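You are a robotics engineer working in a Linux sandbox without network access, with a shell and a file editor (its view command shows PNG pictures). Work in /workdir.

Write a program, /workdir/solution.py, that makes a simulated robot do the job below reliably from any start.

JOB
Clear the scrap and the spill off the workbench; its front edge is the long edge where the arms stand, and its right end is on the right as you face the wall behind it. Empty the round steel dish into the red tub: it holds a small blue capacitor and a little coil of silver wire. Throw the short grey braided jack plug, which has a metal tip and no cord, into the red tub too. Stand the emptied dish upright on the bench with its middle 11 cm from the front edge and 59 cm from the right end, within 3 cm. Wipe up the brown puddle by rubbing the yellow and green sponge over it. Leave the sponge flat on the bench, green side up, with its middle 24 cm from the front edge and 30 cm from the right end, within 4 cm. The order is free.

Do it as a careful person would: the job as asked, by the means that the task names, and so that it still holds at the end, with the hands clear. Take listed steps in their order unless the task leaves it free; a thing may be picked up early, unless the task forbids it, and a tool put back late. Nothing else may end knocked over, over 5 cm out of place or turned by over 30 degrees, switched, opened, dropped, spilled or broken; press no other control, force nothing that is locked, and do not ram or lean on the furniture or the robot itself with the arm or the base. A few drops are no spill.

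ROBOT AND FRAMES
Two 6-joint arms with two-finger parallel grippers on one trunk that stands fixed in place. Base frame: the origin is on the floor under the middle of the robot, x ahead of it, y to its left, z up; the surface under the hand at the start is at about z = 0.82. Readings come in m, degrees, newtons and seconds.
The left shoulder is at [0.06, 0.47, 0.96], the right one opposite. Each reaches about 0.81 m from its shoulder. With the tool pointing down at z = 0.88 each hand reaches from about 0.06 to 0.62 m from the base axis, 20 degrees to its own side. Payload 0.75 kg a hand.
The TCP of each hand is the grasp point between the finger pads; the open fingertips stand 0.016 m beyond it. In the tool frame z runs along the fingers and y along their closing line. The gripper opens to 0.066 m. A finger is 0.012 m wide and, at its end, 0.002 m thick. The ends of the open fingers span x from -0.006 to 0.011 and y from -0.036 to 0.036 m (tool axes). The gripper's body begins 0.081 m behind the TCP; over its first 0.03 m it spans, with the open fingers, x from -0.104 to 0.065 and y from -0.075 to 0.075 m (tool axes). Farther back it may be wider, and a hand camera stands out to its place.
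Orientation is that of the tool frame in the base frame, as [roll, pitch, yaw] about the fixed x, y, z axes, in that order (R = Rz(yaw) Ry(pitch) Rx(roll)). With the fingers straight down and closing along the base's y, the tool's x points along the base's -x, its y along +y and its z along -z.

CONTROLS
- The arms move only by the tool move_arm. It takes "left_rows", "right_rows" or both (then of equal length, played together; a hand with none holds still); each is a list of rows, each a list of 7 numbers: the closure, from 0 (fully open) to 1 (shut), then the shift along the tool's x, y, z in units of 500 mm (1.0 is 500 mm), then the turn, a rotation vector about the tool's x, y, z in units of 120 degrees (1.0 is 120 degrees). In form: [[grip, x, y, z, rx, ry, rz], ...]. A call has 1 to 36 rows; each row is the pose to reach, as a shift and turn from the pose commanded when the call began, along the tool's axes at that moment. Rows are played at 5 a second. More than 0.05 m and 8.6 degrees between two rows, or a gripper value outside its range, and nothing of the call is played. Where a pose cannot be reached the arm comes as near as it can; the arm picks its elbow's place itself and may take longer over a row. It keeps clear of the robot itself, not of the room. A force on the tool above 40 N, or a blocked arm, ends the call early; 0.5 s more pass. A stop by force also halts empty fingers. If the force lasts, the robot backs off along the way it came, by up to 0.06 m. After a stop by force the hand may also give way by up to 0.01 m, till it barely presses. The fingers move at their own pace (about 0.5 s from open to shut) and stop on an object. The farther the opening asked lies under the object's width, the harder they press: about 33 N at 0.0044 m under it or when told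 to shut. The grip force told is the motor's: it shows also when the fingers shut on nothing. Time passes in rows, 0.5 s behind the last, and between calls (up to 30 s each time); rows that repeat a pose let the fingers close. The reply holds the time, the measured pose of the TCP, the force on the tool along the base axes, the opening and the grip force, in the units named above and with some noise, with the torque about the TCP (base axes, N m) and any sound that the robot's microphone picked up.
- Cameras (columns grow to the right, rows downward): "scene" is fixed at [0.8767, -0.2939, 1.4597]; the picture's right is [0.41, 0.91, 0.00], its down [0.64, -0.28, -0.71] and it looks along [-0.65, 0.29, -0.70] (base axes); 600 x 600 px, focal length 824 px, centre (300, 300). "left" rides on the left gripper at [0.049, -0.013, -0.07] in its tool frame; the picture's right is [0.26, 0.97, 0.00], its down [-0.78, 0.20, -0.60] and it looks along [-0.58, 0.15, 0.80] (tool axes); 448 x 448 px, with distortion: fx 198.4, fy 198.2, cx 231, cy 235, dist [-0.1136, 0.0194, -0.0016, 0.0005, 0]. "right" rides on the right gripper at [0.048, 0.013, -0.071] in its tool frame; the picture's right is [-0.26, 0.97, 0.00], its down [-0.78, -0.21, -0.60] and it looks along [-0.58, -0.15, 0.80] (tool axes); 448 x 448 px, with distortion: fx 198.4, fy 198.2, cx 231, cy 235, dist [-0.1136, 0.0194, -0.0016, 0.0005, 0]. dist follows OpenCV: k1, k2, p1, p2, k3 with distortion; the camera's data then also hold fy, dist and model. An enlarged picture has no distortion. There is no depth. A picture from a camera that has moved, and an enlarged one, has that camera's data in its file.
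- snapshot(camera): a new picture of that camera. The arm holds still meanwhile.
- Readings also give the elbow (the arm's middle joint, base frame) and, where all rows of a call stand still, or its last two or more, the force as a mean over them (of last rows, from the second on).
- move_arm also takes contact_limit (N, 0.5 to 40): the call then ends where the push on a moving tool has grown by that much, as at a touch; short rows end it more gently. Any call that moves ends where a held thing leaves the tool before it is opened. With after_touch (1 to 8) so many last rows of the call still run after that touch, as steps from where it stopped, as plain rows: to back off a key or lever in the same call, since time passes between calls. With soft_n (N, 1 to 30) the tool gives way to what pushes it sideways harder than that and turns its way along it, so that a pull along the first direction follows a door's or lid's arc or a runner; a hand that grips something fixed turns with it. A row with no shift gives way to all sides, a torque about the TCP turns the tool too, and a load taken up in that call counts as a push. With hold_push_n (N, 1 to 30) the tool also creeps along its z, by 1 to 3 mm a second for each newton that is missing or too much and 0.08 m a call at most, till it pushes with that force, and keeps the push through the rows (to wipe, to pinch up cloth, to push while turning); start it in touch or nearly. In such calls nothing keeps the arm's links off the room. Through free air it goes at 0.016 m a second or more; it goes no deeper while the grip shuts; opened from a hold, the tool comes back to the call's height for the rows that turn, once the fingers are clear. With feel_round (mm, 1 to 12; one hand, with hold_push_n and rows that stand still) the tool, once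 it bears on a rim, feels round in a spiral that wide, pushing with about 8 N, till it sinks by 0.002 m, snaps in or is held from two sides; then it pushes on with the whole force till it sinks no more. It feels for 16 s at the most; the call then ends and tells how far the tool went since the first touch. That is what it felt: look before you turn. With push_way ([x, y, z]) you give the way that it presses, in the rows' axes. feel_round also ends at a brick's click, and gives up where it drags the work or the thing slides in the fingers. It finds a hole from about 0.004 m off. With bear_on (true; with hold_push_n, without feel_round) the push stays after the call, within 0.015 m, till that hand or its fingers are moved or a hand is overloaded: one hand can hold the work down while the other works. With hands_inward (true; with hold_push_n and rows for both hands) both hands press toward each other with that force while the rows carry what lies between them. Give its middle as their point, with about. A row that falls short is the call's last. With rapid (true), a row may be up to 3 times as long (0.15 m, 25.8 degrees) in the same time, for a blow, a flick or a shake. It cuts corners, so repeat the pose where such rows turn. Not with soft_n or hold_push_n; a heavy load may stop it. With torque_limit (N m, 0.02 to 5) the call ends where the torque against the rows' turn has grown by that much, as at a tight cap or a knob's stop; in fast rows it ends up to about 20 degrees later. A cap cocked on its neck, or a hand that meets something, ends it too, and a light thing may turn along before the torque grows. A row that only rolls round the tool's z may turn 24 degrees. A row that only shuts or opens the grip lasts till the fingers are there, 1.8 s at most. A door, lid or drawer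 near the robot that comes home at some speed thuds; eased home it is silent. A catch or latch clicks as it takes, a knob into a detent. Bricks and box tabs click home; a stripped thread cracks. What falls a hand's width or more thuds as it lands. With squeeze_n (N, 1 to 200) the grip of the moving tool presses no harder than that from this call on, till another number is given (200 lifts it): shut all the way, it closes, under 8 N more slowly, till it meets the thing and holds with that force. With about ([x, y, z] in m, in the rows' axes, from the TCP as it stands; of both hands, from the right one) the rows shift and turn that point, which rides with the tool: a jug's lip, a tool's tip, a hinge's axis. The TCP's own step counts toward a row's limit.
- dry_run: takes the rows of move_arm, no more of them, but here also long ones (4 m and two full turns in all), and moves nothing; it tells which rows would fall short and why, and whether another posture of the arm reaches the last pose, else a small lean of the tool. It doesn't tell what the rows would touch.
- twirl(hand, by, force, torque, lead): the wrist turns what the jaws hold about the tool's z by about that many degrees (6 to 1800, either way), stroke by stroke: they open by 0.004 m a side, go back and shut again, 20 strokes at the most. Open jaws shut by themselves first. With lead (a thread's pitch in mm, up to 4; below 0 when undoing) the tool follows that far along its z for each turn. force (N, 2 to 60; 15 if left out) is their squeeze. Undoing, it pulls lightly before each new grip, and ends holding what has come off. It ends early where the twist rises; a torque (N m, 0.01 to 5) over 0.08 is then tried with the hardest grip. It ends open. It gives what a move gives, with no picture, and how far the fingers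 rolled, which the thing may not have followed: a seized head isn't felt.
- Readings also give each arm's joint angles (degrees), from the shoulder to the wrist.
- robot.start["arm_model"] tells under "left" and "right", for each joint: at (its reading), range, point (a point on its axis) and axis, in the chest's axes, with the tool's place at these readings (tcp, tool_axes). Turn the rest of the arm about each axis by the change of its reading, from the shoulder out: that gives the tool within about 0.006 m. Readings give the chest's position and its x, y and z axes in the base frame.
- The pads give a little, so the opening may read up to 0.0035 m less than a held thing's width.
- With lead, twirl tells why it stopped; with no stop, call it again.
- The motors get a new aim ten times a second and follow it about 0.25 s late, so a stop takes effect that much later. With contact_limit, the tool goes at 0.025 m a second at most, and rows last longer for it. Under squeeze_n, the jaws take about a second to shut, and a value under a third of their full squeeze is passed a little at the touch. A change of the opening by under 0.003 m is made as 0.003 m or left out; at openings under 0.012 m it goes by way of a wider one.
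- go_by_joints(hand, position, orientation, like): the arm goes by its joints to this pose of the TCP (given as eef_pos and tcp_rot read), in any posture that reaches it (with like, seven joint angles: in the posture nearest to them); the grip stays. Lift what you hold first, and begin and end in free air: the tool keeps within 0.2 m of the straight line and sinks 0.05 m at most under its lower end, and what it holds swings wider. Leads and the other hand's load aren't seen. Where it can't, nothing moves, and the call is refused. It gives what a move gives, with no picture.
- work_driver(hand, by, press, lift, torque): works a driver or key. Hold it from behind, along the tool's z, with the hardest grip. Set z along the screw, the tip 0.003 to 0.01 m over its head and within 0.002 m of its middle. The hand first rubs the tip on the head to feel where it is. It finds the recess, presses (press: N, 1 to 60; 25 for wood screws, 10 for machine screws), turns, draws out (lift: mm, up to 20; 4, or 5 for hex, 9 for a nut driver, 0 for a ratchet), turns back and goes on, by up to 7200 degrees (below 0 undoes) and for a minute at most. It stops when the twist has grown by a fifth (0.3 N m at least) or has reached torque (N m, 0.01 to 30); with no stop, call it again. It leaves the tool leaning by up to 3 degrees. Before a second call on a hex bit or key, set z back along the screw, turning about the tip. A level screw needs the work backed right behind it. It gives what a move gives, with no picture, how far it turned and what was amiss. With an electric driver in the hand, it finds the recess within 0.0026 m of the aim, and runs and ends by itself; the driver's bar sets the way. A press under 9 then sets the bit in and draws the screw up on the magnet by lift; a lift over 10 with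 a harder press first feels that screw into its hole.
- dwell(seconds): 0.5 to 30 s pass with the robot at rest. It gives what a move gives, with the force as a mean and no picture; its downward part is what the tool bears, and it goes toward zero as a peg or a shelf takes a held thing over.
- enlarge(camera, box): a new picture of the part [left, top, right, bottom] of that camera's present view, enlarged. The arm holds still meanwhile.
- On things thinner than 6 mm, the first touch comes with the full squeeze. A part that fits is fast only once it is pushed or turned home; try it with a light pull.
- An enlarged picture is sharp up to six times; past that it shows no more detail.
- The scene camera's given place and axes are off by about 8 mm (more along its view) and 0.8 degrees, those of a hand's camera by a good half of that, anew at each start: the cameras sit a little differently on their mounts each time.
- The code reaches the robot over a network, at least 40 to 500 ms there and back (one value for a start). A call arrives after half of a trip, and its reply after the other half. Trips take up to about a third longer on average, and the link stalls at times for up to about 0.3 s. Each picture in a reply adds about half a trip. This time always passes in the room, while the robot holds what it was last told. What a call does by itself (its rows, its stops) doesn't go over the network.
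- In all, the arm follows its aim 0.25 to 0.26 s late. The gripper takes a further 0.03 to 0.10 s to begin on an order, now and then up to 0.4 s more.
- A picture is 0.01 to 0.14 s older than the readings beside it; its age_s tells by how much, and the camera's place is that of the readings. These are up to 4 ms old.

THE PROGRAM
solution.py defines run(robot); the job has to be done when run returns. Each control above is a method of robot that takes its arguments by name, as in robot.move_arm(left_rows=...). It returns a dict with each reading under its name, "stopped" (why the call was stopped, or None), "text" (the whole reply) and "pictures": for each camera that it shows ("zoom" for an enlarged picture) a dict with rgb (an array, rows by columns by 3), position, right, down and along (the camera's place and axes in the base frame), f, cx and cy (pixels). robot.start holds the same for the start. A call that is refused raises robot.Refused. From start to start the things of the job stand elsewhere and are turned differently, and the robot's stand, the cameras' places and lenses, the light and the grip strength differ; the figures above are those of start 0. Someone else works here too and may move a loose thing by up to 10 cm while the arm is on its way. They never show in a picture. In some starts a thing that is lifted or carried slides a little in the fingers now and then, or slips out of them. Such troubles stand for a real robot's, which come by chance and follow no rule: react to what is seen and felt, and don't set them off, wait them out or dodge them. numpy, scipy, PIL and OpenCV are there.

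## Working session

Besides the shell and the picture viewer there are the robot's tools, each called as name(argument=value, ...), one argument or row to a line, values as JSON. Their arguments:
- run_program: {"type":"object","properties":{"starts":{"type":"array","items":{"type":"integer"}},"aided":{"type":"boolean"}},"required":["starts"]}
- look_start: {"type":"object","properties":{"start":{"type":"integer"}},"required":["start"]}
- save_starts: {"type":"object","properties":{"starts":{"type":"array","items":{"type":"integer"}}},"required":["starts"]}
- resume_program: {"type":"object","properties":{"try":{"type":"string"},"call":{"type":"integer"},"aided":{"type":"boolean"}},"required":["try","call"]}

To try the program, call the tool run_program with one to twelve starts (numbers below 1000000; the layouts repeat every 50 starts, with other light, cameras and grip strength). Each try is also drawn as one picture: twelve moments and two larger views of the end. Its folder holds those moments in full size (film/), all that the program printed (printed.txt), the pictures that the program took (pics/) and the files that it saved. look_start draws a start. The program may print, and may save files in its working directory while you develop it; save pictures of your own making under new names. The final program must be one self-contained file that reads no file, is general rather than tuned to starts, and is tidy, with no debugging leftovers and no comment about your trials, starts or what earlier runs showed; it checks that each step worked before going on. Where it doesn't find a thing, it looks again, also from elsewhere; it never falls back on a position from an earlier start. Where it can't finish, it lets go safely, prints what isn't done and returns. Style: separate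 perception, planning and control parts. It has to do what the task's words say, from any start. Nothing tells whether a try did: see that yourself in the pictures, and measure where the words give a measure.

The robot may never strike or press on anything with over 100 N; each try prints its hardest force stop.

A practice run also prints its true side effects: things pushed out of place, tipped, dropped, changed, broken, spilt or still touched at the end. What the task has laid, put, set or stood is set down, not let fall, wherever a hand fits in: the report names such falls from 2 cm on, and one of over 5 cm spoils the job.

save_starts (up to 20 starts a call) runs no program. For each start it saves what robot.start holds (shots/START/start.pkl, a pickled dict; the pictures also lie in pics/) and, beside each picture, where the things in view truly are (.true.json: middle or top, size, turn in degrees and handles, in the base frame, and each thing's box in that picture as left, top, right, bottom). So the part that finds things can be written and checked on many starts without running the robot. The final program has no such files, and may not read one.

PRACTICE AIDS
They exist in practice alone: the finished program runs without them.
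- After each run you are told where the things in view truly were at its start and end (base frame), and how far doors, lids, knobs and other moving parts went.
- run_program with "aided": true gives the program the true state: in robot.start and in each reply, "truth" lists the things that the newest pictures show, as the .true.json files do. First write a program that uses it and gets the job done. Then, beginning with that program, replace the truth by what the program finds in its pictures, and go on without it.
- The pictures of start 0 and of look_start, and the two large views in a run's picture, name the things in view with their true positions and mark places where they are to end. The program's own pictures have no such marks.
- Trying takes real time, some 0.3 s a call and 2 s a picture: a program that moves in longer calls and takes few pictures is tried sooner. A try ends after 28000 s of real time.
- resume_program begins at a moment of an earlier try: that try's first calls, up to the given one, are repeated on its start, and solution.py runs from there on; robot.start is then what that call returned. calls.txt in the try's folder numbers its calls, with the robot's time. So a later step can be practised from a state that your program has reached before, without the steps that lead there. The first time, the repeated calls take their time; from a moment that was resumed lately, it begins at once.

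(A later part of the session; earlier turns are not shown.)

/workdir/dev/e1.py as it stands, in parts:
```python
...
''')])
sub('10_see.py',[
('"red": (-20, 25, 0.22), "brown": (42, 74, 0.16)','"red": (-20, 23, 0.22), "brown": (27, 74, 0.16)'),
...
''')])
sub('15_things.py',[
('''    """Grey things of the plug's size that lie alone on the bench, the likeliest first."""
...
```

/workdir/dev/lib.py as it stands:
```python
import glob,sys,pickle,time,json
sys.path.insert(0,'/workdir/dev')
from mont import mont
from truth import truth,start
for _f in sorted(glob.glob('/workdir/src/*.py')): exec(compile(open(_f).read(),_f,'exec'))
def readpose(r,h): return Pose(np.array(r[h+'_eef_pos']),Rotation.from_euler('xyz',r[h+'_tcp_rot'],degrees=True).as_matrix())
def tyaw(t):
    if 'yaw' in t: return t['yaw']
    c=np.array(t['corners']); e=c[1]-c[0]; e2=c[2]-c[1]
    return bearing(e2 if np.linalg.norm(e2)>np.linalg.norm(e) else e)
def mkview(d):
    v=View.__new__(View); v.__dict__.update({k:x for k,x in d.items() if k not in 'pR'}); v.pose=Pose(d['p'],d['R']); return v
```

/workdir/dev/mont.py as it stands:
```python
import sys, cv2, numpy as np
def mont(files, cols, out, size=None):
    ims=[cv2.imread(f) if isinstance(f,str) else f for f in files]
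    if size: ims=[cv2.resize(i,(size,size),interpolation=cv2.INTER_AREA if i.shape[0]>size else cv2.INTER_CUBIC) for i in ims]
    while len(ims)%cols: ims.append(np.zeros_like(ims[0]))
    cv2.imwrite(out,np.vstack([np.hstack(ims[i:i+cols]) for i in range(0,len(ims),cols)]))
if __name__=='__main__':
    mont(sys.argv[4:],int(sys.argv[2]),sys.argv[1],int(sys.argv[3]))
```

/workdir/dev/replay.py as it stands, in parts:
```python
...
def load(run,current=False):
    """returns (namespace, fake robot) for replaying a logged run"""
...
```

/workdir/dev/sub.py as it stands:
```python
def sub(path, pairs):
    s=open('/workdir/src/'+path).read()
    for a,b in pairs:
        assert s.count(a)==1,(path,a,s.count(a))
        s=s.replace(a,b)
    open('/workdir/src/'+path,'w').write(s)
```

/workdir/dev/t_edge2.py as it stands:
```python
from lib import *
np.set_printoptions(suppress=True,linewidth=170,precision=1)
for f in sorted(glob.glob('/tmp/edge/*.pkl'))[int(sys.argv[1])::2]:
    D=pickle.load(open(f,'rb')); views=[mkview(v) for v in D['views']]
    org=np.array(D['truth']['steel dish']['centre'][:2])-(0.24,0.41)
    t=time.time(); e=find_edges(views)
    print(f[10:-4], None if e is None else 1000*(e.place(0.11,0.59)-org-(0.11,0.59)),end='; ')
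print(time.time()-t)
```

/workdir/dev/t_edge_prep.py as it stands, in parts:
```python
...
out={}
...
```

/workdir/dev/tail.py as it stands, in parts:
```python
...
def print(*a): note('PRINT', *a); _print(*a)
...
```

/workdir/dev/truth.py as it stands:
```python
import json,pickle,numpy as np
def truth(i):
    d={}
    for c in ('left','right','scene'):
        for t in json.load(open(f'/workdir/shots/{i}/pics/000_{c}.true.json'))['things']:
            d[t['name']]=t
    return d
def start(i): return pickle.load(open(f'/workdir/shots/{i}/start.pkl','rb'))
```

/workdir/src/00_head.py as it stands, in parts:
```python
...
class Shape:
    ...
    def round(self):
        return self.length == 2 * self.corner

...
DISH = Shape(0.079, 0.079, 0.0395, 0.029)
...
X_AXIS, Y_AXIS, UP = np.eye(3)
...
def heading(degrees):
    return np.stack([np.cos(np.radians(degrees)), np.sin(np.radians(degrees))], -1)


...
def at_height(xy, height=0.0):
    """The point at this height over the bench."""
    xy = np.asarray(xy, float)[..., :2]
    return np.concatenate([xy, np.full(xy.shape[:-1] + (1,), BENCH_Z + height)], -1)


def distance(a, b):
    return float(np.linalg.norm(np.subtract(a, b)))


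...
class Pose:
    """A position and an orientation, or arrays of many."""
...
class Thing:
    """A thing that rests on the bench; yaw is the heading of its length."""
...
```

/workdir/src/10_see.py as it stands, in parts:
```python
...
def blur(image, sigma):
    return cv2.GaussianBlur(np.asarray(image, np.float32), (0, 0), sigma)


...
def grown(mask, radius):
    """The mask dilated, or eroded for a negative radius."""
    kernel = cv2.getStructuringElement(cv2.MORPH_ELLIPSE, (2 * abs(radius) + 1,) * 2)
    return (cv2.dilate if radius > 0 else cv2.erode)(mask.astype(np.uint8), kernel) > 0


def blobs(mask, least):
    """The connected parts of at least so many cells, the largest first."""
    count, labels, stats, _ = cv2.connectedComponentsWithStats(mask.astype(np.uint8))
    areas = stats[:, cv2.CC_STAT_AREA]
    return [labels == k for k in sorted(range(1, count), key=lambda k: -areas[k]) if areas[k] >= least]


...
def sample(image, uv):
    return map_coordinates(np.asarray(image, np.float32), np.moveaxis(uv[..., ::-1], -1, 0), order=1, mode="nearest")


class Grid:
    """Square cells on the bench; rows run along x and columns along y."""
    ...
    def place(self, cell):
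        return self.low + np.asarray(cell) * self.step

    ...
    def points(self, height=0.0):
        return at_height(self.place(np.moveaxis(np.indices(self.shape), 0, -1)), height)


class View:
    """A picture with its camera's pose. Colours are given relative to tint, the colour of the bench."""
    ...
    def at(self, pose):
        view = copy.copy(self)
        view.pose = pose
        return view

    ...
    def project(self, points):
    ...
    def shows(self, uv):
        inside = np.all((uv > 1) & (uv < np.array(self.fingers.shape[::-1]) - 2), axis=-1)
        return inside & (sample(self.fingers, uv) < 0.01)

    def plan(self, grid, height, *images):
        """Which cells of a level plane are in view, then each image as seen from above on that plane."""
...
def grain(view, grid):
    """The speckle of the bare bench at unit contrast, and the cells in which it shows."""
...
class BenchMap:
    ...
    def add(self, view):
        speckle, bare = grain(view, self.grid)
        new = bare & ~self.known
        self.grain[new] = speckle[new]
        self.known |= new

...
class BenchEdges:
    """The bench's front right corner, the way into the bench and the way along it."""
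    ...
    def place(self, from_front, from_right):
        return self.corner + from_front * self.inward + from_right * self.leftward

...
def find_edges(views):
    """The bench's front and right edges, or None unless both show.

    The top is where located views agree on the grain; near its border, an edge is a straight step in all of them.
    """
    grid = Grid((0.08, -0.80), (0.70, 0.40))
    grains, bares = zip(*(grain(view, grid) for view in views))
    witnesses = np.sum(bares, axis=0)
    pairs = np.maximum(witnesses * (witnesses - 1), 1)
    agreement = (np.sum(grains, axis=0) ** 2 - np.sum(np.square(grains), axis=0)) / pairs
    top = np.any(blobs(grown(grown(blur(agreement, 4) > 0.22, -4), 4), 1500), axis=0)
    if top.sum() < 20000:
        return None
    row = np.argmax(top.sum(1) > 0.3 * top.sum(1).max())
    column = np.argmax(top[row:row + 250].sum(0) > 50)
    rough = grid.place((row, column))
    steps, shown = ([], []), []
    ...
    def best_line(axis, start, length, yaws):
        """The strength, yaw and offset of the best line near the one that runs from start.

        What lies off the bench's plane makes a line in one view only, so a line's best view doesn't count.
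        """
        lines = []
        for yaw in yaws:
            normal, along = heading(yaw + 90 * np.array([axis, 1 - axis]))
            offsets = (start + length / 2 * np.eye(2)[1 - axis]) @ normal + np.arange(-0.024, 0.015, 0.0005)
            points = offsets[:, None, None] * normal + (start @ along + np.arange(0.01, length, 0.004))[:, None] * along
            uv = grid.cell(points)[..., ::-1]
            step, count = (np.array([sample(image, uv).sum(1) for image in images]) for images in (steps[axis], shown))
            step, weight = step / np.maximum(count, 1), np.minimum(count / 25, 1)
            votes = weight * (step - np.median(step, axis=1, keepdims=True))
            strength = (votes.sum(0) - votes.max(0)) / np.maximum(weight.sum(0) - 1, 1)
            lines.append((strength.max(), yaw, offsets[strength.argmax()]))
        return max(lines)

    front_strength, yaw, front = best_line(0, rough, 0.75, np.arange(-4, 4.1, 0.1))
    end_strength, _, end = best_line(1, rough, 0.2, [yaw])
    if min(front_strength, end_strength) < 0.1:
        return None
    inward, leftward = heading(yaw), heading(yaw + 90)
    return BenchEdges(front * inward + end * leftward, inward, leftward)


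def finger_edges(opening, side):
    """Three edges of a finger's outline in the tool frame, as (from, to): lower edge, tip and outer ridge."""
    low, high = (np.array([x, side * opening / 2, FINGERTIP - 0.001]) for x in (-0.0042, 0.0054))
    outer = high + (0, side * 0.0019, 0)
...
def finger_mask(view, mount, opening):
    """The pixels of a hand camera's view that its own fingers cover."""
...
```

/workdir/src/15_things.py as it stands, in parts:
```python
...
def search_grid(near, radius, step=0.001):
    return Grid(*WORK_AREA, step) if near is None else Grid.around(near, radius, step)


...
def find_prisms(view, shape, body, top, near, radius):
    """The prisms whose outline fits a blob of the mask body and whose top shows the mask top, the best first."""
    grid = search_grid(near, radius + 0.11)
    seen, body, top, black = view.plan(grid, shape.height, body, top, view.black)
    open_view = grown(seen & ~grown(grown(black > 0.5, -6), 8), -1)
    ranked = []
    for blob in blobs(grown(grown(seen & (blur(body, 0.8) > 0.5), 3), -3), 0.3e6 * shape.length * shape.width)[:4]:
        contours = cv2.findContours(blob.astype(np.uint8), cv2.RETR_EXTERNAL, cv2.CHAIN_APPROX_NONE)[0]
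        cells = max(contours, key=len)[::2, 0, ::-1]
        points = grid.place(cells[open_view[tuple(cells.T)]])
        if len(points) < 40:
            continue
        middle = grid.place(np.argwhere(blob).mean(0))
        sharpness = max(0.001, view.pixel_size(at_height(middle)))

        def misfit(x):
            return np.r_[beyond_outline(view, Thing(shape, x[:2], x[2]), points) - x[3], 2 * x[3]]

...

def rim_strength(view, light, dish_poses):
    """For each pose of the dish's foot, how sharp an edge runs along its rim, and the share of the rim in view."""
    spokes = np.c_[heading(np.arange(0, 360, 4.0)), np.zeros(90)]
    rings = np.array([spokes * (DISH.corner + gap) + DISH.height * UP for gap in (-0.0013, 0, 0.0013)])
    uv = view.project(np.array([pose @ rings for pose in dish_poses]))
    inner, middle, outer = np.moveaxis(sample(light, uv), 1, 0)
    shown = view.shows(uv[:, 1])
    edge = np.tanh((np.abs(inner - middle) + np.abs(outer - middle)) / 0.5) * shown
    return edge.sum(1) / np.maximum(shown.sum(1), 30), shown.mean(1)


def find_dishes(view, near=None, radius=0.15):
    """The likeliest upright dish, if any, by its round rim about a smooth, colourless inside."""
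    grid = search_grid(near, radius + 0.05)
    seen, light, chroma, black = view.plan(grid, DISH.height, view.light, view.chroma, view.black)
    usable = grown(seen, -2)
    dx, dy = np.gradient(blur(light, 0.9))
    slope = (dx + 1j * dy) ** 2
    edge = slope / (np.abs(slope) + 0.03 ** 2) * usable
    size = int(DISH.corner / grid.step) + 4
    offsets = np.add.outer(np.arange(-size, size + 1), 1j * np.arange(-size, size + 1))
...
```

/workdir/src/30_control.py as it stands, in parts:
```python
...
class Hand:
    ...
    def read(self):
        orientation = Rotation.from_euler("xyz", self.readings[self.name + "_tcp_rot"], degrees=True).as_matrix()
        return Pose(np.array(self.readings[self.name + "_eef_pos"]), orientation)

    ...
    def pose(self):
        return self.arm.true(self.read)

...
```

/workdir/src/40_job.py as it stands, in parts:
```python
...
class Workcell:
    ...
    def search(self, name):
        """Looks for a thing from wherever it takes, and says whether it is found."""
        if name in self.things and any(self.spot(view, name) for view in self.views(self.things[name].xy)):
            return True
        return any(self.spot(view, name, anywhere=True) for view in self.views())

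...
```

```bash
cd /workdir/dev; cat > t_rough.py <<'E'
from lib import *
np.set_printoptions(suppress=True,linewidth=170,precision=0)
grid = Grid((0.08, -0.80), (0.70, 0.40)); out={}
for f in sorted(glob.glob('/tmp/edge/*.pkl'))[int(sys.argv[1])::2]:
    D=pickle.load(open(f,'rb')); views=[mkview(v) for v in D['views']]
    org=np.array(D['truth']['steel dish']['centre'][:2])-(0.24,0.41)
    grains0, bares = zip(*(grain(view, grid) for view in views))
    witnesses = np.sum(bares, axis=0); pairs = np.maximum(witnesses * (witnesses - 1), 1); R=[]
    for mode in (0,1):
        grains=grains0 if mode==0 else [(g-cv2.blur(g,(1,21))-cv2.blur(g,(21,1)))*b for g,b in zip(grains0,bares)]
        agreement = (np.sum(grains, axis=0) ** 2 - np.sum(np.square(grains), axis=0)) / pairs
        top = np.any(blobs(grown(grown(blur(agreement, 4) > 0.22, -4), 4), 1500), axis=0)
        row = np.argmax(top.sum(1) > 0.3 * top.sum(1).max())
        for least in (50,):
            column = np.argmax(top[row:row + 250].sum(0) > least)
            R+=[*(1000*(grid.place((row,column))-org)),top[row:row + 250].sum(0)[column:column+30].max()]
    out[f]=R
pickle.dump(out,open('/tmp/rough%s.pkl'%sys.argv[1],'wb'))
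E
(OMP_NUM_THREADS=1 python t_rough.py 0 & OMP_NUM_THREADS=1 python t_rough.py 1; wait); python - <<'E'
import pickle,numpy as np
np.set_printoptions(suppress=True,linewidth=170,precision=0)
D={**pickle.load(open('/tmp/rough0.pkl','rb')),**pickle.load(open('/tmp/rough1.pkl','rb'))}
print(np.percentile(list(D.values()),[0,5,25,50,75,95,100],axis=0)); print(D['/tmp/edge/017_start56.pkl'])
E
python - <<'E'
import sys; sys.path.insert(0,'/workdir/dev')
from lib import *
D=pickle.load(open('/tmp/edge/017_start56.pkl','rb')); print(find_edges([mkview(v) for v in D['views']]), D['truth']['steel dish']['centre'])
E
```

```text
[[ -4. -19. 145.   2.  -7. 114.]
 [ -1. -11. 200.   4.  -5. 171.]
 [  2.  -8. 249.   5.  -3. 227.]
 [  5.  -5. 250.   8.  -1. 250.]
 [  7.  -3. 250.  10.   1. 250.]
 [ 13.   1. 250.  15.   4. 250.]
 [ 15.   9. 250.  17.   7. 250.]]
[np.float64(8.999999999999952), np.float64(-19.00000000000007), np.int64(250), np.float64(9.999999999999954), np.float64(-4.000000000000115), np.int64(250)]
None [0.53, -0.03, 0.834]
```

```bash
cd /workdir/dev; python - <<'E'
from sub import sub
sub('10_see.py',[('''    grains, bares = zip(*(grain(view, grid) for view in views))
    witnesses''','''    grains, bares = zip(*(grain(view, grid) for view in views))
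    grains = [(g - cv2.blur(g, (1, 21)) - cv2.blur(g, (21, 1))) * bare for g, bare in zip(grains, bares)]  # no lines
    witnesses'''),
('''np.arange(-0.024, 0.015, 0.0005)''','''np.arange(-0.025, 0.012, 0.0005)'''),
('''    if min(front_strength, end_strength) < 0.1:
        return None
    inward, leftward = heading(yaw), heading(yaw + 90)
    return BenchEdges(front * inward + end * leftward, inward, leftward)
''','''    inward, leftward = heading(yaw), heading(yaw + 90)
    if end_strength < 0.15:  # the floor beyond may be just as bright; then the end is where the agreement stops
        end = rough @ leftward if np.mean(witnesses[row:row + 200, column - 30:column] > 1) > 0.3 else None
    if front_strength < 0.15 or end is None:
        return None
    return BenchEdges(front * inward + end * leftward, inward, leftward)
''')])
E
(OMP_NUM_THREADS=1 python t_edge2.py 0 >/tmp/e0.txt & OMP_NUM_THREADS=1 python t_edge2.py 1 > /tmp/e1.txt; wait); cat /tmp/e0.txt /tmp/e1.txt; sed -n '/^def find_edges/,/^def finger_edges/p' ../src/10_see.py
```

```text
015_start0 [ 5.1 -1. ]; 015_start11 [ 4.1 -0.5]; 015_start15 [3.9 7.5]; 015_start17 [ 5. -2.]; 015_start19 [ 4.2 -0.5]; 015_start3 [3. 5.]; 016_start1 [ 3.5 -1. ]; 016_start21 [4.8 1. ]; 016_start23 [2.1 0.5]; 016_start25 [5. 2.]; 016_start27 [5. 2.]; 016_start29 [ 3. -1.]; 017_start52 [ 2.7 -3. ]; 017_start56 [ 4. -4.]; 017_start59 [6.2 2. ]; 017_start62 [ 0.9 -0.9]; 017_start65 [1.8 5. ]; 017_start74 [2.1 0. ]; 019_start51 [3.7 0. ]; 019_start63 [1.1 3. ]; 023_start103 [4. 2.]; 023_start107 [ 2.1 -1. ]; 023_start118 [5.9 3.5]; 023_start155 [ 0. -1.]; 023_start170 [0.6 1. ]; 023_start175 [ 4. -1.]; 024_start100 [ 3. -1.]; 024_start112 [ 4. -4.]; 024_start120 [2. 1.]; 024_start152 [ 0.6 -4. ]; 024_start169 [ 3.  -0.2]; 024_start172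 [ 4.  -2.5]; 031_start203 [2.4 3. ]; 031_start215 [0.6 6.5]; 031_start270 [3. 0.]; 031_start278 [ 3.3 -1. ]; 031_start319 [ 4.6 -2. ]; 031_start351 [ 4.5 -1. ]; 6.542310953140259
015_start10 [-1. -0.]; 015_start12 [ 4.4 -2. ]; 015_start16 [1.2 0. ]; 015_start18 [ 3.3 -0.5]; 015_start20 [0.7 0.5]; 015_start4 [ 2.3 -0.5]; 016_start13 [1.8 2. ]; 016_start22 [ 2.8 -3. ]; 016_start24 [2.1 0. ]; 016_start26 [3.3 1. ]; 016_start28 [4.9 0. ]; 016_start7 [2.8 1.5]; 017_start55 [3. 0.]; 017_start58 [ 2.6 -1.9]; 017_start61 [ 4. -3.]; 017_start64 [4. 1.]; 017_start66 [2. 2.]; 017_start75 [2.8 2. ]; 019_start57 [1.4 1. ]; 019_start72 [ 1.5 -4. ]; 023_start105 [-1.9  0.5]; 023_start110 [-0.4 -4.5]; 023_start152 [ 0.2 -4.5]; 023_start166 [2.3 2. ]; 023_start173 [ 2.2 -0.5]; 023_start70 [ 0.7 -0.5]; 024_start106 [ 1.  -1.9]; 024_start115 [5.7 5.6]; 024_start128 [ 3.  -0.5]; 024_start164 [ 6.1 -0.5]; 024_start170 [0.2 1. ]; 024_start173 [ 2.2 -1. ]; 031_start205 [ 0. -2.]; 031_start218 [3.4 6. ]; 031_start274 [ 3.9 -1. ]; 031_start313 [3.6 3. ]; 031_start326 [ 6.9 -0. ]; 031_start377 [4.8 0.5]; 7.413562536239624
def find_edges(views):
    """The bench's front and right edges, or None unless both show.

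    The top is where located views agree on the grain; near its border, an edge is a straight step in all of them.
    """
    grid = Grid((0.08, -0.80), (0.70, 0.40))
    grains, bares = zip(*(grain(view, grid) for view in views))
    grains = [(g - cv2.blur(g, (1, 21)) - cv2.blur(g, (21, 1))) * bare for g, bare in zip(grains, bares)]  # no lines
    witnesses = np.sum(bares, axis=0)
    pairs = np.maximum(witnesses * (witnesses - 1), 1)
    agreement = (np.sum(grains, axis=0) ** 2 - np.sum(np.square(grains), axis=0)) / pairs
    top = np.any(blobs(grown(grown(blur(agreement, 4) > 0.22, -4), 4), 1500), axis=0)
    if top.sum() < 20000:
        return None
    row = np.argmax(top.sum(1) > 0.3 * top.sum(1).max())
    column = np.argmax(top[row:row + 250].sum(0) > 50)
    rough = grid.place((row, column))
    steps, shown = ([], []), []
    for view in views:
        seen, light = view.plan(grid, 0.0, view.light)
        shown.append(np.float32(grown(seen & (view.pixel_size(grid.points()) < 0.0035), -6)))
        for axis, sigmas in enumerate(((6, 1.3), (1.3, 6))):
            slope = np.gradient(cv2.GaussianBlur(light, (0, 0), sigmas[0], sigmaY=sigmas[1]), axis=axis)
            steps[axis].append(shown[-1] * np.abs(slope) / (np.abs(slope) + 0.02))

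    def best_line(axis, start, length, yaws):
        """The strength, yaw and offset of the best line near the one that runs from start.

        What lies off the bench's plane makes a line in one view only, so a line's best view doesn't count.
        """
        lines = []
        for yaw in yaws:
            normal, along = heading(yaw + 90 * np.array([axis, 1 - axis]))
            offsets = (start + length / 2 * np.eye(2)[1 - axis]) @ normal + np.arange(-0.025, 0.012, 0.0005)
            points = offsets[:, None, None] * normal + (start @ along + np.arange(0.01, length, 0.004))[:, None] * along
            uv = grid.cell(points)[..., ::-1]
            step, count = (np.array([sample(image, uv).sum(1) for image in images]) for images in (steps[axis], shown))
            step, weight = step / np.maximum(count, 1), np.minimum(count / 25, 1)
            votes = weight * (step - np.median(step, axis=1, keepdims=True))
            strength = (votes.sum(0) - votes.max(0)) / np.maximum(weight.sum(0) - 1, 1)
            lines.append((strength.max(), yaw, offsets[strength.argmax()]))
        return max(lines)

    front_strength, yaw, front = best_line(0, rough, 0.75, np.arange(-4, 4.1, 0.1))
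    end_strength, _, end = best_line(1, rough, 0.2, [yaw])
    inward, leftward = heading(yaw), heading(yaw + 90)
    if end_strength < 0.15:  # the floor beyond may be just as bright; then the end is where the agreement stops
        end = rough @ leftward if np.mean(witnesses[row:row + 200, column - 30:column] > 1) > 0.3 else None
    if front_strength < 0.15 or end is None:
        return None
    return BenchEdges(front * inward + end * leftward, inward, leftward)


def finger_edges(opening, side):
```

```bash
cd /workdir/dev; cat > t_dish.py <<'E'
from lib import *
import os
np.set_printoptions(suppress=True,linewidth=170,precision=2)
def cands(view, near=None, radius=0.15):
    grid = search_grid(near, radius + 0.05)
    seen, light, chroma, black = view.plan(grid, DISH.height, view.light, view.chroma, view.black)
    usable = grown(seen, -2)
    dx, dy = np.gradient(blur(light, 0.9))
    slope = (dx + 1j * dy) ** 2
    edge = slope / (np.abs(slope) + 0.03 ** 2) * usable
    size = int(DISH.corner / grid.step) + 4
    offsets = np.add.outer(np.arange(-size, size + 1), 1j * np.arange(-size, size + 1))
    ring = np.exp(-0.5 * ((np.abs(offsets) - DISH.corner / grid.step) / 1.2) ** 2)
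    radial = ring / ring.sum() * np.exp(2j * np.angle(offsets))
    inside = np.abs(offsets) < DISH.corner / grid.step - 3
    def gather(image, kernel):
        return cv2.filter2D(np.float32(image), -1, np.float32(kernel), borderType=cv2.BORDER_CONSTANT)
    shown = gather(usable, ring / ring.sum())
    score = (gather(edge.real, radial.real) + gather(edge.imag, radial.imag)) / np.maximum(shown, 0.6)
    unlike_steel = gather(usable & ((chroma > 0.2) | (black > 0.5)), inside / inside.sum())
    gleam = gather(usable & (blur(light, 1.5) > 0.15), inside / inside.sum()) / np.maximum(shown, 0.4)
    score *= (unlike_steel < 0.3) & (gleam > 0.07) & (gleam < 0.8) & (shown > 0.4)
    out=[]
    for _ in range(3):
        c=np.unravel_index(score.argmax(), score.shape); xy=grid.place(c)
        d=np.linalg.norm(grid.points()[...,:2]-xy,axis=-1)
        ins=(d<0.036)&usable; rim=(np.abs(d-0.0395)<0.002)&usable
        L=blur(light,2)[ins]
        out.append((xy,score[c],gleam[c],np.percentile(L,85)-np.percentile(L,15),np.mean(light[rim]),np.mean(blur(light,.5)[rim]<-0.6)))
        score[d<0.04]=0
    return out
if __name__=='__main__':
  R=[]
  items=[('e',f) for f in sorted(glob.glob('/tmp/edge/*.pkl'))]+[('s',int(i)) for i in sorted(os.listdir('/workdir/shots')) if i.isdigit()]
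  for kind,f in items[int(sys.argv[1])::2]:
    if kind=='e': D=pickle.load(open(f,'rb')); v=mkview(D['views'][0]); T=D['truth']
    else: v=View(start(f)['pictures']['scene']); T=truth(f)
    if 'steel dish' not in T: continue
    c=np.array(T['steel dish']['centre'][:2])
    for xy,*rest in cands(v): R.append((f,distance(xy,c)<0.055,xy-c+(0.24,0.41),*rest))
  pickle.dump(R,open('/tmp/dish%s.pkl'%sys.argv[1],'wb'))
E
(OMP_NUM_THREADS=1 python t_dish.py 0 & OMP_NUM_THREADS=1 python t_dish.py 1; wait); python - <<'E'
import pickle,numpy as np
np.set_printoptions(suppress=True,linewidth=170,precision=2)
R=pickle.load(open('/tmp/dish0.pkl','rb'))+pickle.load(open('/tmp/dish1.pkl','rb'))
T=np.array([r[3:] for r in R if r[1] and r[3]>0.2]); print(len(T)); print(np.percentile(T,[0,1,5,50,95,100],axis=0))
for r in sorted((r for r in R if not r[1]),key=lambda r:-r[3])[:25]: print(r[0],r[2],np.array(r[3:]))
E
```

```text
296
[[ 0.23  0.07  0.3  -0.41  0.  ]
 [ 0.24  0.12  0.59 -0.32  0.  ]
 [ 0.43  0.23  0.65 -0.26  0.  ]
 [ 0.54  0.33  0.83 -0.16  0.04]
 [ 0.66  0.43  1.18 -0.03  0.13]
 [ 0.69  0.47  1.32  0.09  0.23]]
/tmp/edge/031_start203.pkl [0.37 0.17] [ 0.59  0.07  0.2  -0.46  0.35]
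326 [0.18 0.43] [ 0.55  0.73  0.55 -0.37  0.35]
/tmp/edge/031_start326.pkl [0.15 0.44] [ 0.55  0.76  0.45 -0.44  0.41]
/tmp/edge/017_start52.pkl [0.41 0.3 ] [ 0.53  0.1   0.42 -0.47  0.34]
/tmp/edge/024_start106.pkl [0.14 0.45] [ 0.5   0.67  0.87 -0.36  0.32]
226 [0.13 0.44] [ 0.49  0.79  0.35 -0.36  0.36]
306 [0.13 0.46] [ 0.49  0.67  0.7  -0.24  0.22]
119 [0.39 0.32] [ 0.46  0.08  0.27 -0.44  0.32]
/tmp/edge/015_start0.pkl [0.15 0.43] [ 0.46  0.61  0.85 -0.48  0.45]
/tmp/edge/016_start27.pkl [0.41 0.32] [ 0.46  0.15  0.26 -0.53  0.37]
27 [0.41 0.34] [ 0.45  0.15  0.27 -0.57  0.39]
0 [0.15 0.43] [ 0.45  0.62  0.84 -0.44  0.39]
352 [0.4  0.32] [ 0.42  0.12  0.3  -0.51  0.35]
/tmp/edge/024_start100.pkl [0.13 0.45] [ 0.41  0.52  1.06 -0.23  0.21]
267 [0.14 0.45] [ 0.41  0.59  1.13 -0.4   0.39]
100 [0.13 0.44] [ 0.4   0.53  1.06 -0.23  0.22]
359 [0.39 0.34] [ 0.4   0.13  0.18 -0.49  0.36]
/tmp/edge/031_start205.pkl [0.36 0.73] [ 0.4   0.19  0.08 -0.12  0.07]
118 [0.36 0.42] [ 0.39  0.59  0.31 -0.34  0.44]
/tmp/edge/023_start155.pkl [0.14 0.46] [ 0.39  0.57  1.2  -0.48  0.49]
175 [0.35 0.72] [ 0.39  0.48  0.11 -0.08  0.13]
/tmp/edge/023_start175.pkl [0.36 0.73] [ 0.39  0.43  0.11 -0.08  0.12]
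/tmp/edge/024_start115.pkl [0.38 0.33] [ 0.39  0.07  0.08 -0.38  0.32]
/tmp/edge/023_start70.pkl [0.36 0.73] [ 0.38  0.72  0.11 -0.05  0.11]
373 [0.31 0.1 ] [ 0.38  0.43  0.87 -0.27  0.05]
```

```bash
cd /workdir/dev; cat plugdata.py; cat > dishdata.py <<'E'
import sys,glob,pickle,os,numpy as np,re
from lib import *
out=[]
for d in sorted(glob.glob('/workdir/runs/0[123][1-9]_*'))[int(sys.argv[1])::2]:
    r=os.path.basename(d)
    if r[:3] not in ('015','016','017','023','024','031') or r=='031_start203': continue
    want={int(l.split()[0]):l for l in open(d+'/notes.txt') if re.search(r' find dish',l)}
    L=pickle.load(open(d+'/log.pkl','rb')); last=None; tr={}; pic=None; seen=set()
    for name,n,kw,res in L:
        for t in res.get('truth') or []: tr[t['name']]=t
        if name in('snapshot','enlarge'): pic=next(iter(res['pictures'].values()))
        if name=='view': last=kw
        if name in('view','enlarge') and n in want and last and 'steel dish' in tr:
            t=tr['steel dish']; key=(last['hand'],name,tuple(np.round(t['centre'],2)))
            if last['hand']=='scene' and key in seen: continue
            seen.add(key)
            v=View(pic,last['tint']).at(Pose(last['p'],last['R']))
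            if last['hand']!='scene': v.fingers=finger_mask(v,Pose(last['mp'],last['mR']),last['opening'])
            out.append((r,n,last['hand'],name,{**{k:x for k,x in v.__dict__.items() if k in('rgb','focal','centre','distortion','fingers','tint')},'p':v.pose.p,'R':v.pose.R},t,'NONE' not in want[n]))
pickle.dump(out,open('/tmp/dishviews%s.pkl'%sys.argv[1],'wb')); print(len(out))
E
(OMP_NUM_THREADS=1 python dishdata.py 0 ; OMP_NUM_THREADS=1 python dishdata.py 1; wait)
```

```text
from lib import *
def views(d):
    """(n, kind, view, truth) for each picture of a run that has a pose"""
    L=pickle.load(open(d+'/log.pkl','rb')); tr={}; latest=None; out=[]
    posed={e[1]:e[2] for e in L if e[0]=='view'}
    for name,n,kw,r in L:
        if name=='view': continue
        for t in r.get('truth') or []: tr[t['name']]=t
        if name=='snapshot' and n in posed:
            p=posed[n]; latest=p
            v=View(r['pictures'][kw['camera']],p['tint']).at(Pose(p['p'],p['R']))
        elif name=='enlarge' and latest is not None:
            p=latest; v=View(r['pictures']['zoom'],p['tint']).at(Pose(p['p'],p['R']))
        else: continue
        if p['hand']!='scene': v.fingers=finger_mask(v,Pose(p['mp'],p['mR']),p['opening'])
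        yield n,p['hand']+('Z' if name=='enlarge' else ''),v,dict(tr)
if __name__=='__main__':
    out=[]
    for d in sorted(glob.glob('/workdir/runs/01[5-9]*')+glob.glob('/workdir/runs/02*')):
        p0=None; k=0
        try:
          for n,kind,v,tr in views(d):
            t=tr.get('braided jack plug')
            if t is None or n<15: continue
            p0=p0 if p0 is not None else t['centre']
            if distance(p0,t['centre'])>0.002 or n>60: break
            uv=v.project(np.array(t['centre']))
            if not v.shows(uv[None])[0]: continue
            k+=1
            if kind=='scene' and any(o[0]==d[14:] and o[2]=='scene' for o in out): continue
            out.append((d[14:],n,kind,v,tr))
        except Exception as e: print(d,e)
    print(len(out)); pickle.dump([(a,b,c,dict(v.__dict__,pose=None,p=v.pose.p,R=v.pose.R),t) for a,b,c,v,t in out],open('/tmp/plugviews.pkl','wb'))
155
153
```

```bash
cd /workdir/dev; cat > t_dish2.py <<'E'
from lib import *
from t_dish import cands
R=[]
for r,n,hand,kind,d,t,found in pickle.load(open('/tmp/dishviews%s.pkl'%sys.argv[1],'rb')):
    v=mkview(d); c=np.array(t['centre'][:2])
    if (t.get('tilt') or 0)>3 or t['centre'][2]>0.837: continue
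    for xy,*rest in cands(v,c,0.14): R.append(((r,n,hand,kind,found),distance(xy,c)<0.015,xy-c,*rest))
pickle.dump(R,open('/tmp/dishh%s.pkl'%sys.argv[1],'wb'))
E
(OMP_NUM_THREADS=1 python t_dish2.py 0 & OMP_NUM_THREADS=1 python t_dish2.py 1; wait); python - <<'E'
import pickle,numpy as np
np.set_printoptions(suppress=True,linewidth=170,precision=2)
R=pickle.load(open('/tmp/dishh0.pkl','rb'))+pickle.load(open('/tmp/dishh1.pkl','rb'))
for sel in (lambda k:k[2]=='scene',lambda k:k[2]!='scene'):
    T=np.array([r[3:] for r in R if r[1] and sel(r[0])]); print(len(T),len({r[0] for r in R if sel(r[0])})); print(np.percentile(T,[0,1,5,50,95,100],axis=0))
    for r in sorted((r for r in R if not r[1] and sel(r[0])),key=lambda r:-r[3])[:10]: print(r[0],r[2],np.array(r[3:]))
print([r[0] for r in R if not r[0][4]][::3])
E
```

```text
Traceback (most recent call last):
  File "/workdir/dev/t_dish2.py", line 7, in <module>
    for xy,*rest in cands(v,c,0.14): R.append(((r,n,hand,kind,found),distance(xy,c)<0.015,xy-c,*rest))
                    ~~~~~^^^^^^^^^^
  File "/workdir/dev/t_dish.py", line 29, in cands
    out.append((xy,score[c],gleam[c],np.percentile(L,85)-np.percentile(L,15),np.mean(light[rim]),np.mean(blur(light,.5)[rim]<-0.6)))
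                                     ~~~~~~~~~~~~~^^^^^^
IndexError: index -1 is out of bounds for axis 0 with size 0
Traceback (most recent call last):
  File "/workdir/dev/t_dish2.py", line 7, in <module>
    for xy,*rest in cands(v,c,0.14): R.append(((r,n,hand,kind,found),distance(xy,c)<0.015,xy-c,*rest))
                    ~~~~~^^^^^^^^^^
  File "/workdir/dev/t_dish.py", line 29, in cands
    out.append((xy,score[c],gleam[c],np.percentile(L,85)-np.percentile(L,15),np.mean(light[rim]),np.mean(blur(light,.5)[rim]<-0.6)))
                                     ~~~~~~~~~~~~~^^^^^^
IndexError: index -1 is out of bounds for axis 0 with size 0
Traceback (most recent call last):
  File "<stdin>", line 3, in <module>
FileNotFoundError: [Errno 2] No such file or directory: '/tmp/dishh0.pkl'
```

```bash
cd /workdir/dev; python - <<'E'
s=open('t_dish.py').read()
s=s.replace("""        ins=(d<0.036)&usable; rim=(np.abs(d-0.0395)<0.002)&usable
        L=blur(light,2)[ins]
        out.append((xy,score[c],gleam[c],np.percentile(L,85)-np.percentile(L,15),np.mean(light[rim]),np.mean(blur(light,.5)[rim]<-0.6)))
""","""        if score[c]>0.1: out.append((xy,score[c],gleam[c],spread[c],dark[c],col[c],unlike_steel[c]))
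""").replace("    out=[]\n    for _","""    smooth=blur(light,2); m0,m1,m2=(gather(usable*smooth**k,inside) for k in range(3)); m0=np.maximum(m0,1)
    spread=np.sqrt(np.maximum(m2/m0-(m1/m0)**2,0))
    dark=gather(usable&(light<-0.6),ring/ring.sum())/np.maximum(shown,0.4)
    col=gather(usable&(chroma>0.2),ring/ring.sum())/np.maximum(shown,0.4)
    out=[]
    for _""")
open('t_dish.py','w').write(s)
E
(OMP_NUM_THREADS=1 python t_dish2.py 0 & OMP_NUM_THREADS=1 python t_dish2.py 1; wait);(OMP_NUM_THREADS=1 python t_dish.py 0 & OMP_NUM_THREADS=1 python t_dish.py 1; wait); cat > t_dish3.py <<'E'
import pickle,numpy as np
np.set_printoptions(suppress=True,linewidth=170,precision=2)
R=pickle.load(open('/tmp/dishh0.pkl','rb'))+pickle.load(open('/tmp/dishh1.pkl','rb'))
S=pickle.load(open('/tmp/dish0.pkl','rb'))+pickle.load(open('/tmp/dish1.pkl','rb'))
for Q in (S,[r for r in R if r[0][2]=='scene'],[r for r in R if r[0][2]!='scene']):
    best={}
    for r in Q:
        if r[1]: best.setdefault(r[0],r[3:])
    T=np.array(list(best.values())); print(len(T),len({r[0] for r in Q})); print(np.percentile(T,[0,1,5,50,95,100],axis=0))
    for r in sorted((r for r in Q if not r[1]),key=lambda r:-r[3])[:12]: print(str(r[0])[-40:],r[2],np.array(r[3:]))
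print([r[0] for r in R if not r[0][4]])
E
python t_dish3.py
```

```text
286 286
[[ 0.34  0.16  0.3   0.   -0.    0.05]
 [ 0.42  0.22  0.31  0.    0.    0.06]
 [ 0.45  0.24  0.32  0.    0.    0.06]
 [ 0.54  0.33  0.4   0.04  0.    0.09]
 [ 0.67  0.43  0.5   0.14  0.04  0.12]
 [ 0.69  0.47  0.54  0.24  0.1   0.26]]
/tmp/edge/031_start203.pkl [0.37 0.17] [0.59 0.07 0.2  0.35 0.36 0.09]
326 [0.18 0.43] [0.55 0.73 0.3  0.35 0.49 0.14]
/tmp/edge/031_start326.pkl [0.15 0.44] [0.55 0.76 0.3  0.41 0.56 0.13]
/tmp/edge/017_start52.pkl [0.41 0.3 ] [0.53 0.1  0.31 0.33 0.01 0.07]
/tmp/edge/024_start106.pkl [0.14 0.45] [0.5  0.67 0.4  0.34 0.49 0.22]
226 [0.13 0.44] [0.49 0.79 0.29 0.37 0.56 0.11]
306 [0.13 0.46] [0.49 0.67 0.37 0.23 0.39 0.17]
119 [0.39 0.32] [0.46 0.08 0.28 0.31 0.08 0.06]
/tmp/edge/015_start0.pkl [0.15 0.43] [0.46 0.61 0.4  0.45 0.63 0.22]
/tmp/edge/016_start27.pkl [0.41 0.32] [0.46 0.15 0.32 0.36 0.06 0.06]
27 [0.41 0.34] [0.45 0.15 0.31 0.38 0.05 0.06]
0 [0.15 0.43] [0.45 0.62 0.39 0.39 0.57 0.22]
146 146
[[ 0.44  0.22  0.27  0.   -0.   -0.  ]
 [ 0.46  0.22  0.29  0.   -0.   -0.  ]
 [ 0.48  0.24  0.31  0.   -0.   -0.  ]
 [ 0.59  0.37  0.4   0.03  0.    0.07]
 [ 0.67  0.47  0.49  0.13  0.03  0.12]
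 [ 0.7   0.51  0.51  0.2   0.08  0.25]]
31_start326', 94, 'scene', 'view', True) [ 0.04 -0.14] [0.55 0.76 0.29 0.43 0.56 0.12]
31_start326', 15, 'scene', 'view', True) [-0.09  0.03] [0.54 0.73 0.3  0.34 0.46 0.14]
017_start52', 15, 'scene', 'view', True) [ 0.17 -0.11] [0.5  0.1  0.32 0.35 0.   0.07]
016_start27', 15, 'scene', 'view', True) [ 0.17 -0.09] [0.49 0.17 0.34 0.35 0.01 0.06]
24_start106', 97, 'scene', 'view', True) [ 0.03 -0.14] [0.49 0.66 0.4  0.34 0.49 0.22]
24_start106', 15, 'scene', 'view', True) [-0.1   0.04] [0.49 0.66 0.4  0.35 0.49 0.22]
4_start100', 102, 'scene', 'view', True) [ 0.02 -0.16] [0.47 0.75 0.33 0.14 0.23 0.15]
'015_start0', 15, 'scene', 'view', True) [-0.09  0.02] [0.46 0.61 0.4  0.46 0.62 0.22]
'015_start0', 98, 'scene', 'view', True) [ 0.04 -0.14] [0.45 0.63 0.41 0.47 0.59 0.24]
24_start100', 15, 'scene', 'view', True) [-0.11  0.04] [0.41 0.52 0.45 0.22 0.35 0.29]
16_start24', 152, 'scene', 'view', True) [ 0.02 -0.04] [0.41 0.17 0.42 0.1  0.   0.2 ]
23_start155', 15, 'scene', 'view', True) [-0.1   0.05] [0.4  0.57 0.53 0.52 0.66 0.3 ]
161 162
[[ 0.39  0.14  0.37  0.   -0.    0.  ]
 [ 0.47  0.14  0.37  0.01 -0.    0.07]
 [ 0.5   0.16  0.38  0.03 -0.    0.08]
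 [ 0.57  0.27  0.44  0.11  0.    0.15]
 [ 0.66  0.39  0.55  0.28  0.06  0.28]
 [ 0.7   0.48  0.58  0.33  0.09  0.3 ]]
'015_start3', 56, 'right', 'view', True) [ 0.13 -0.02] [0.39 0.12 0.34 0.13 0.07 0.04]
'015_start19', 56, 'left', 'view', True) [ 0.08 -0.02] [0.35 0.1  0.29 0.02 0.05 0.08]
023_start107', 56, 'left', 'view', True) [ 0.18 -0.01] [0.35 0.07 0.35 0.13 0.1  0.22]
'015_start19', 52, 'left', 'view', True) [ 0.17 -0.04] [0.33 0.08 0.37 0.   0.17 0.25]
024_start152', 52, 'left', 'view', True) [ 0.16 -0.04] [0.31 0.07 0.37 0.01 0.24 0.22]
'015_start3', 58, 'right', 'view', True) [ 0.03 -0.16] [0.31 0.1  0.1  0.   0.36 0.12]
24_start128', 56, 'right', 'view', True) [ 0.06 -0.18] [0.31 0.08 0.57 0.29 0.23 0.22]
015_start20', 54, 'right', 'view', True) [0.17 0.13] [ 0.31  0.13  0.06  0.15 -0.    0.  ]
016_start24', 135, 'left', 'view', True) [ 0.15 -0.03] [0.3  0.08 0.45 0.19 0.32 0.19]
24_start170', 56, 'right', 'view', True) [ 0.12 -0.03] [ 0.3   0.26  0.38  0.27 -0.    0.04]
'015_start17', 57, 'left', 'view', True) [ 0.19 -0.02] [0.3  0.07 0.38 0.25 0.29 0.24]
'017_start65', 52, 'left', 'view', True) [ 0.12 -0.04] [0.3  0.15 0.53 0.42 0.08 0.13]
[('015_start12', 83, 'left', 'view', False), ('015_start12', 83, 'left', 'view', False), ('015_start12', 83, 'left', 'view', False)]
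```

```bash
cd /workdir/dev; python - <<'E'
from sub import sub
sub('15_things.py',[('''    """The likeliest upright dish, if any, by its round rim about a smooth, colourless inside."""''',
'''    """Upright dishes, the likeliest first: a round, pale rim about a colourless inside with light and shade."""'''),
('''        return cv2.filter2D(np.float32(image), -1, np.float32(kernel), borderType=cv2.BORDER_CONSTANT)

    shown = gather(usable, ring / ring.sum())
    score = (gather(edge.real, radial.real) + gather(edge.imag, radial.imag)) / np.maximum(shown, 0.6)
    unlike_steel = gather(usable & ((chroma > 0.2) | (black > 0.5)), inside / inside.sum())
    gleam = gather(usable & (blur(light, 1.5) > 0.15), inside / inside.sum()) / np.maximum(shown, 0.4)
    score *= (unlike_steel < 0.3) & (gleam > 0.07) & (gleam < 0.8) & (shown > 0.4)
    if near is not None:
        score *= np.linalg.norm(grid.points()[..., :2] - near, axis=-1) < radius
    if score.max() < 0.27:
        return []
    xy = grid.place(np.unravel_index(score.argmax(), score.shape))
    trials = xy + np.moveaxis(np.mgrid[-6:7, -6:7], 0, -1).reshape(-1, 2) * 0.0003
    strength = rim_strength(view, view.light, [Thing(DISH, trial).pose for trial in trials])[0]
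    return [Thing(DISH, trials[strength.argmax()])]
''','''        return cv2.filter2D(np.float32(image * usable), -1, np.float32(kernel), borderType=cv2.BORDER_CONSTANT)

    def mean(image, kernel):
        return gather(image, kernel) / np.maximum(gather(1, kernel), 1)

    shown, smooth = gather(1, ring / ring.sum()), blur(light, 1.5)
    score = (gather(edge.real, radial.real) + gather(edge.imag, radial.imag)) / np.maximum(shown, 0.6)
    score *= (1 - mean(chroma > 0.2, ring)) * (1 - mean(light < -0.6, ring) / 2) * (shown > 0.4)
    gleam, variance = mean(smooth > 0.15, inside), mean(smooth ** 2, inside) - mean(smooth, inside) ** 2
    score *= (mean((chroma > 0.2) | (black > 0.5), inside) < 0.36) & (gleam > 0.1) & (gleam < 0.65) & (variance > 0.04)
    ranked, offsets = [], np.moveaxis(np.mgrid[-6:7, -6:7], 0, -1).reshape(-1, 2) * 0.0003
    for peak in blobs(grown(score > 0.3, 10), 1):
        trials = grid.place(np.unravel_index((score * peak).argmax(), score.shape)) + offsets
        strength = rim_strength(view, np.array([Thing(DISH, trial).pose @ RIM_RINGS for trial in trials]))
        ranked.append((-score[peak].max(), Thing(DISH, trials[strength.argmax()])))
    return likeliest(ranked, near, radius)
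'''),
('''    edge = slope / (np.abs(slope) + 0.03 ** 2) * usable
''','''    edge = slope / (np.abs(slope) + 0.03 ** 2)
'''),
('''def rim_strength(view, light, dish_poses):
    """For each pose of the dish's foot, how sharp an edge runs along its rim, and the share of the rim in view."""
    spokes = np.c_[heading(np.arange(0, 360, 4.0)), np.zeros(90)]
    rings = np.array([spokes * (DISH.corner + gap) + DISH.height * UP for gap in (-0.0013, 0, 0.0013)])
    uv = view.project(np.array([pose @ rings for pose in dish_poses]))
    inner, middle, outer = np.moveaxis(sample(light, uv), 1, 0)
    shown = view.shows(uv[:, 1])
    edge = np.tanh((np.abs(inner - middle) + np.abs(outer - middle)) / 0.5) * shown
    return edge.sum(1) / np.maximum(shown.sum(1), 30), shown.mean(1)
''','''def sharpest_rim(view, xy):
    """The place close to xy at which a dish has the sharpest edge along its rim."""
    trials = xy + np.moveaxis(np.mgrid[-6:7, -6:7], 0, -1).reshape(-1, 2) * 0.0003
    rings = np.array([(DISH.corner + gap) * heading(np.arange(0, 360, 4.0)) for gap in (-0.0013, 0, 0.0013)])
    uv = view.project(at_height(trials[:, None, None] + rings, DISH.height))
    inner, middle, outer = np.moveaxis(sample(view.light, uv), 1, 0)
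    shown = view.shows(uv[:, 1])
    edge = np.tanh((np.abs(inner - middle) + np.abs(outer - middle)) / 0.5) * shown
    return trials[np.argmax(edge.sum(1) / np.maximum(shown.sum(1), 30))]
'''),
('''    ranked, offsets = [], np.moveaxis(np.mgrid[-6:7, -6:7], 0, -1).reshape(-1, 2) * 0.0003
    for peak in blobs(grown(score > 0.3, 10), 1):
        trials = grid.place(np.unravel_index((score * peak).argmax(), score.shape)) + offsets
        strength = rim_strength(view, np.array([Thing(DISH, trial).pose @ RIM_RINGS for trial in trials]))
        ranked.append((-score[peak].max(), Thing(DISH, trials[strength.argmax()])))
''','''    ranked = []
    for peak in blobs(grown(score > 0.3, 10), 1):
        xy = grid.place(np.unravel_index((score * peak).argmax(), score.shape))
        ranked.append((-score[peak].max(), Thing(DISH, sharpest_rim(view, xy))))
''')])
E
grep -n rim_strength ../src/*.py rec.py tail.py; cat > t_dish4.py <<'E'
from lib import *
import os
def likeliest(ranked,near,radius): return sorted([(-s,t.xy) for s,t in ranked if near is None or distance(t.xy,near)<radius],key=lambda p:-p[0])
find_dishes.__globals__['likeliest']=likeliest
R=[]; k=int(sys.argv[1])
items=[('e',f) for f in sorted(glob.glob('/tmp/edge/*.pkl'))]+[('s',int(i)) for i in sorted(os.listdir('/workdir/shots')) if i.isdigit()]
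for kind,f in items[k::2]:
    if kind=='e': D=pickle.load(open(f,'rb')); v=mkview(D['views'][0]); T=D['truth']
    else: v=View(start(f)['pictures']['scene']); T=truth(f)
    c=np.array(T['steel dish']['centre'][:2]); R.append((kind,str(f)[-20:],[(s,xy-c) for s,xy in find_dishes(v)]))
for r,n,hand,kind,d,t,found in pickle.load(open('/tmp/dishviews%s.pkl'%k,'rb')):
    v=mkview(d); c=np.array(t['centre'][:2])
    if (t.get('tilt') or 0)>3 or t['centre'][2]>0.837: continue
    R.append(('S' if hand=='scene' else 'h',(r,n,kind),[(s,xy-c) for s,xy in find_dishes(v,c,0.14)]))
pickle.dump(R,open('/tmp/dish4%s.pkl'%k,'wb'))
E
(OMP_NUM_THREADS=1 python t_dish4.py 0 & OMP_NUM_THREADS=1 python t_dish4.py 1; wait); cat > t_dish5.py <<'E'
import pickle,numpy as np
np.set_printoptions(suppress=True,linewidth=170,precision=2)
R=pickle.load(open('/tmp/dish40.pkl','rb'))+pickle.load(open('/tmp/dish41.pkl','rb'))
for kind in 'seSh':
    T=[];F=[]
    for k,name,c in R:
        if k!=kind: continue
        lim=0.055 if k=='s' else 0.015
        if not c or np.linalg.norm(c[0][1])>lim: print('MISS',name,c)
        else: T.append((c[0][0],1000*np.linalg.norm(c[0][1])))
        F+=[(round(float(s),2),name,d) for s,d in c[1:]]
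    print(kind,len(T),np.percentile(T,[0,1,5,50,100],axis=0).T.ravel(),len(F))
    for f in sorted(F,key=lambda f:-f[0])[:8]: print('   ',f)
E
python t_dish5.py
```

```text
s 210 [ 0.33  0.39  0.43  0.52  0.67  1.1   1.94  2.56 11.12 36.17] 39
    (0.44, '170', array([-0.02, -0.02]))
    (0.42, '205', array([-0.01, -0.03]))
    (0.39, '359', array([-0.01, -0.04]))
    (0.38, '107', array([-0.  , -0.02]))
    (0.38, '204', array([-0.  , -0.01]))
    (0.38, '275', array([ 0.  , -0.03]))
    (0.38, '316', array([-0.  , -0.02]))
    (0.37, '320', array([0.01, 0.01]))
e 76 [0.42 0.43 0.45 0.56 0.67 0.32 0.38 1.06 3.97 7.41] 28
    (0.43, 'dge/024_start170.pkl', array([-0.01, -0.03]))
    (0.39, 'dge/031_start205.pkl', array([-0.  , -0.03]))
    (0.38, 'dge/023_start107.pkl', array([-0.  , -0.03]))
    (0.37, 'edge/019_start57.pkl', array([0.01, 0.03]))
    (0.36, 'edge/016_start27.pkl', array([ 0.17, -0.09]))
    (0.36, 'dge/023_start118.pkl', array([-0.01, -0.03]))
    (0.36, 'dge/023_start175.pkl', array([0.12, 0.32]))
    (0.36, 'dge/023_start175.pkl', array([-0.02, -0.03]))
S 146 [0.43 0.44 0.47 0.58 0.68 0.32 0.41 1.72 4.12 7.91] 36
    (0.44, ('016_start13', 95, 'view'), array([ 0.  , -0.03]))
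    (0.43, ('024_start170', 15, 'view'), array([-0.01, -0.03]))
    (0.42, ('024_start170', 99, 'view'), array([-0.01, -0.04]))
    (0.39, ('031_start205', 15, 'view'), array([-0.  , -0.04]))
    (0.39, ('016_start24', 152, 'view'), array([ 0.01, -0.04]))
    (0.38, ('024_start152', 97, 'view'), array([-0.04,  0.01]))
    (0.37, ('016_start1', 15, 'view'), array([0.01, 0.04]))
    (0.37, ('016_start27', 91, 'view'), array([ 0.01, -0.03]))
h 162 [0.45 0.45 0.47 0.54 0.64 0.76 0.79 1.1  3.01 6.55] 3
    (0.34, ('015_start3', 56, 'view'), array([ 0.13, -0.02]))
    (0.34, ('023_start103', 56, 'view'), array([-0.02, -0.01]))
    (0.32, ('023_start105', 53, 'view'), array([-0.03,  0.01]))
```

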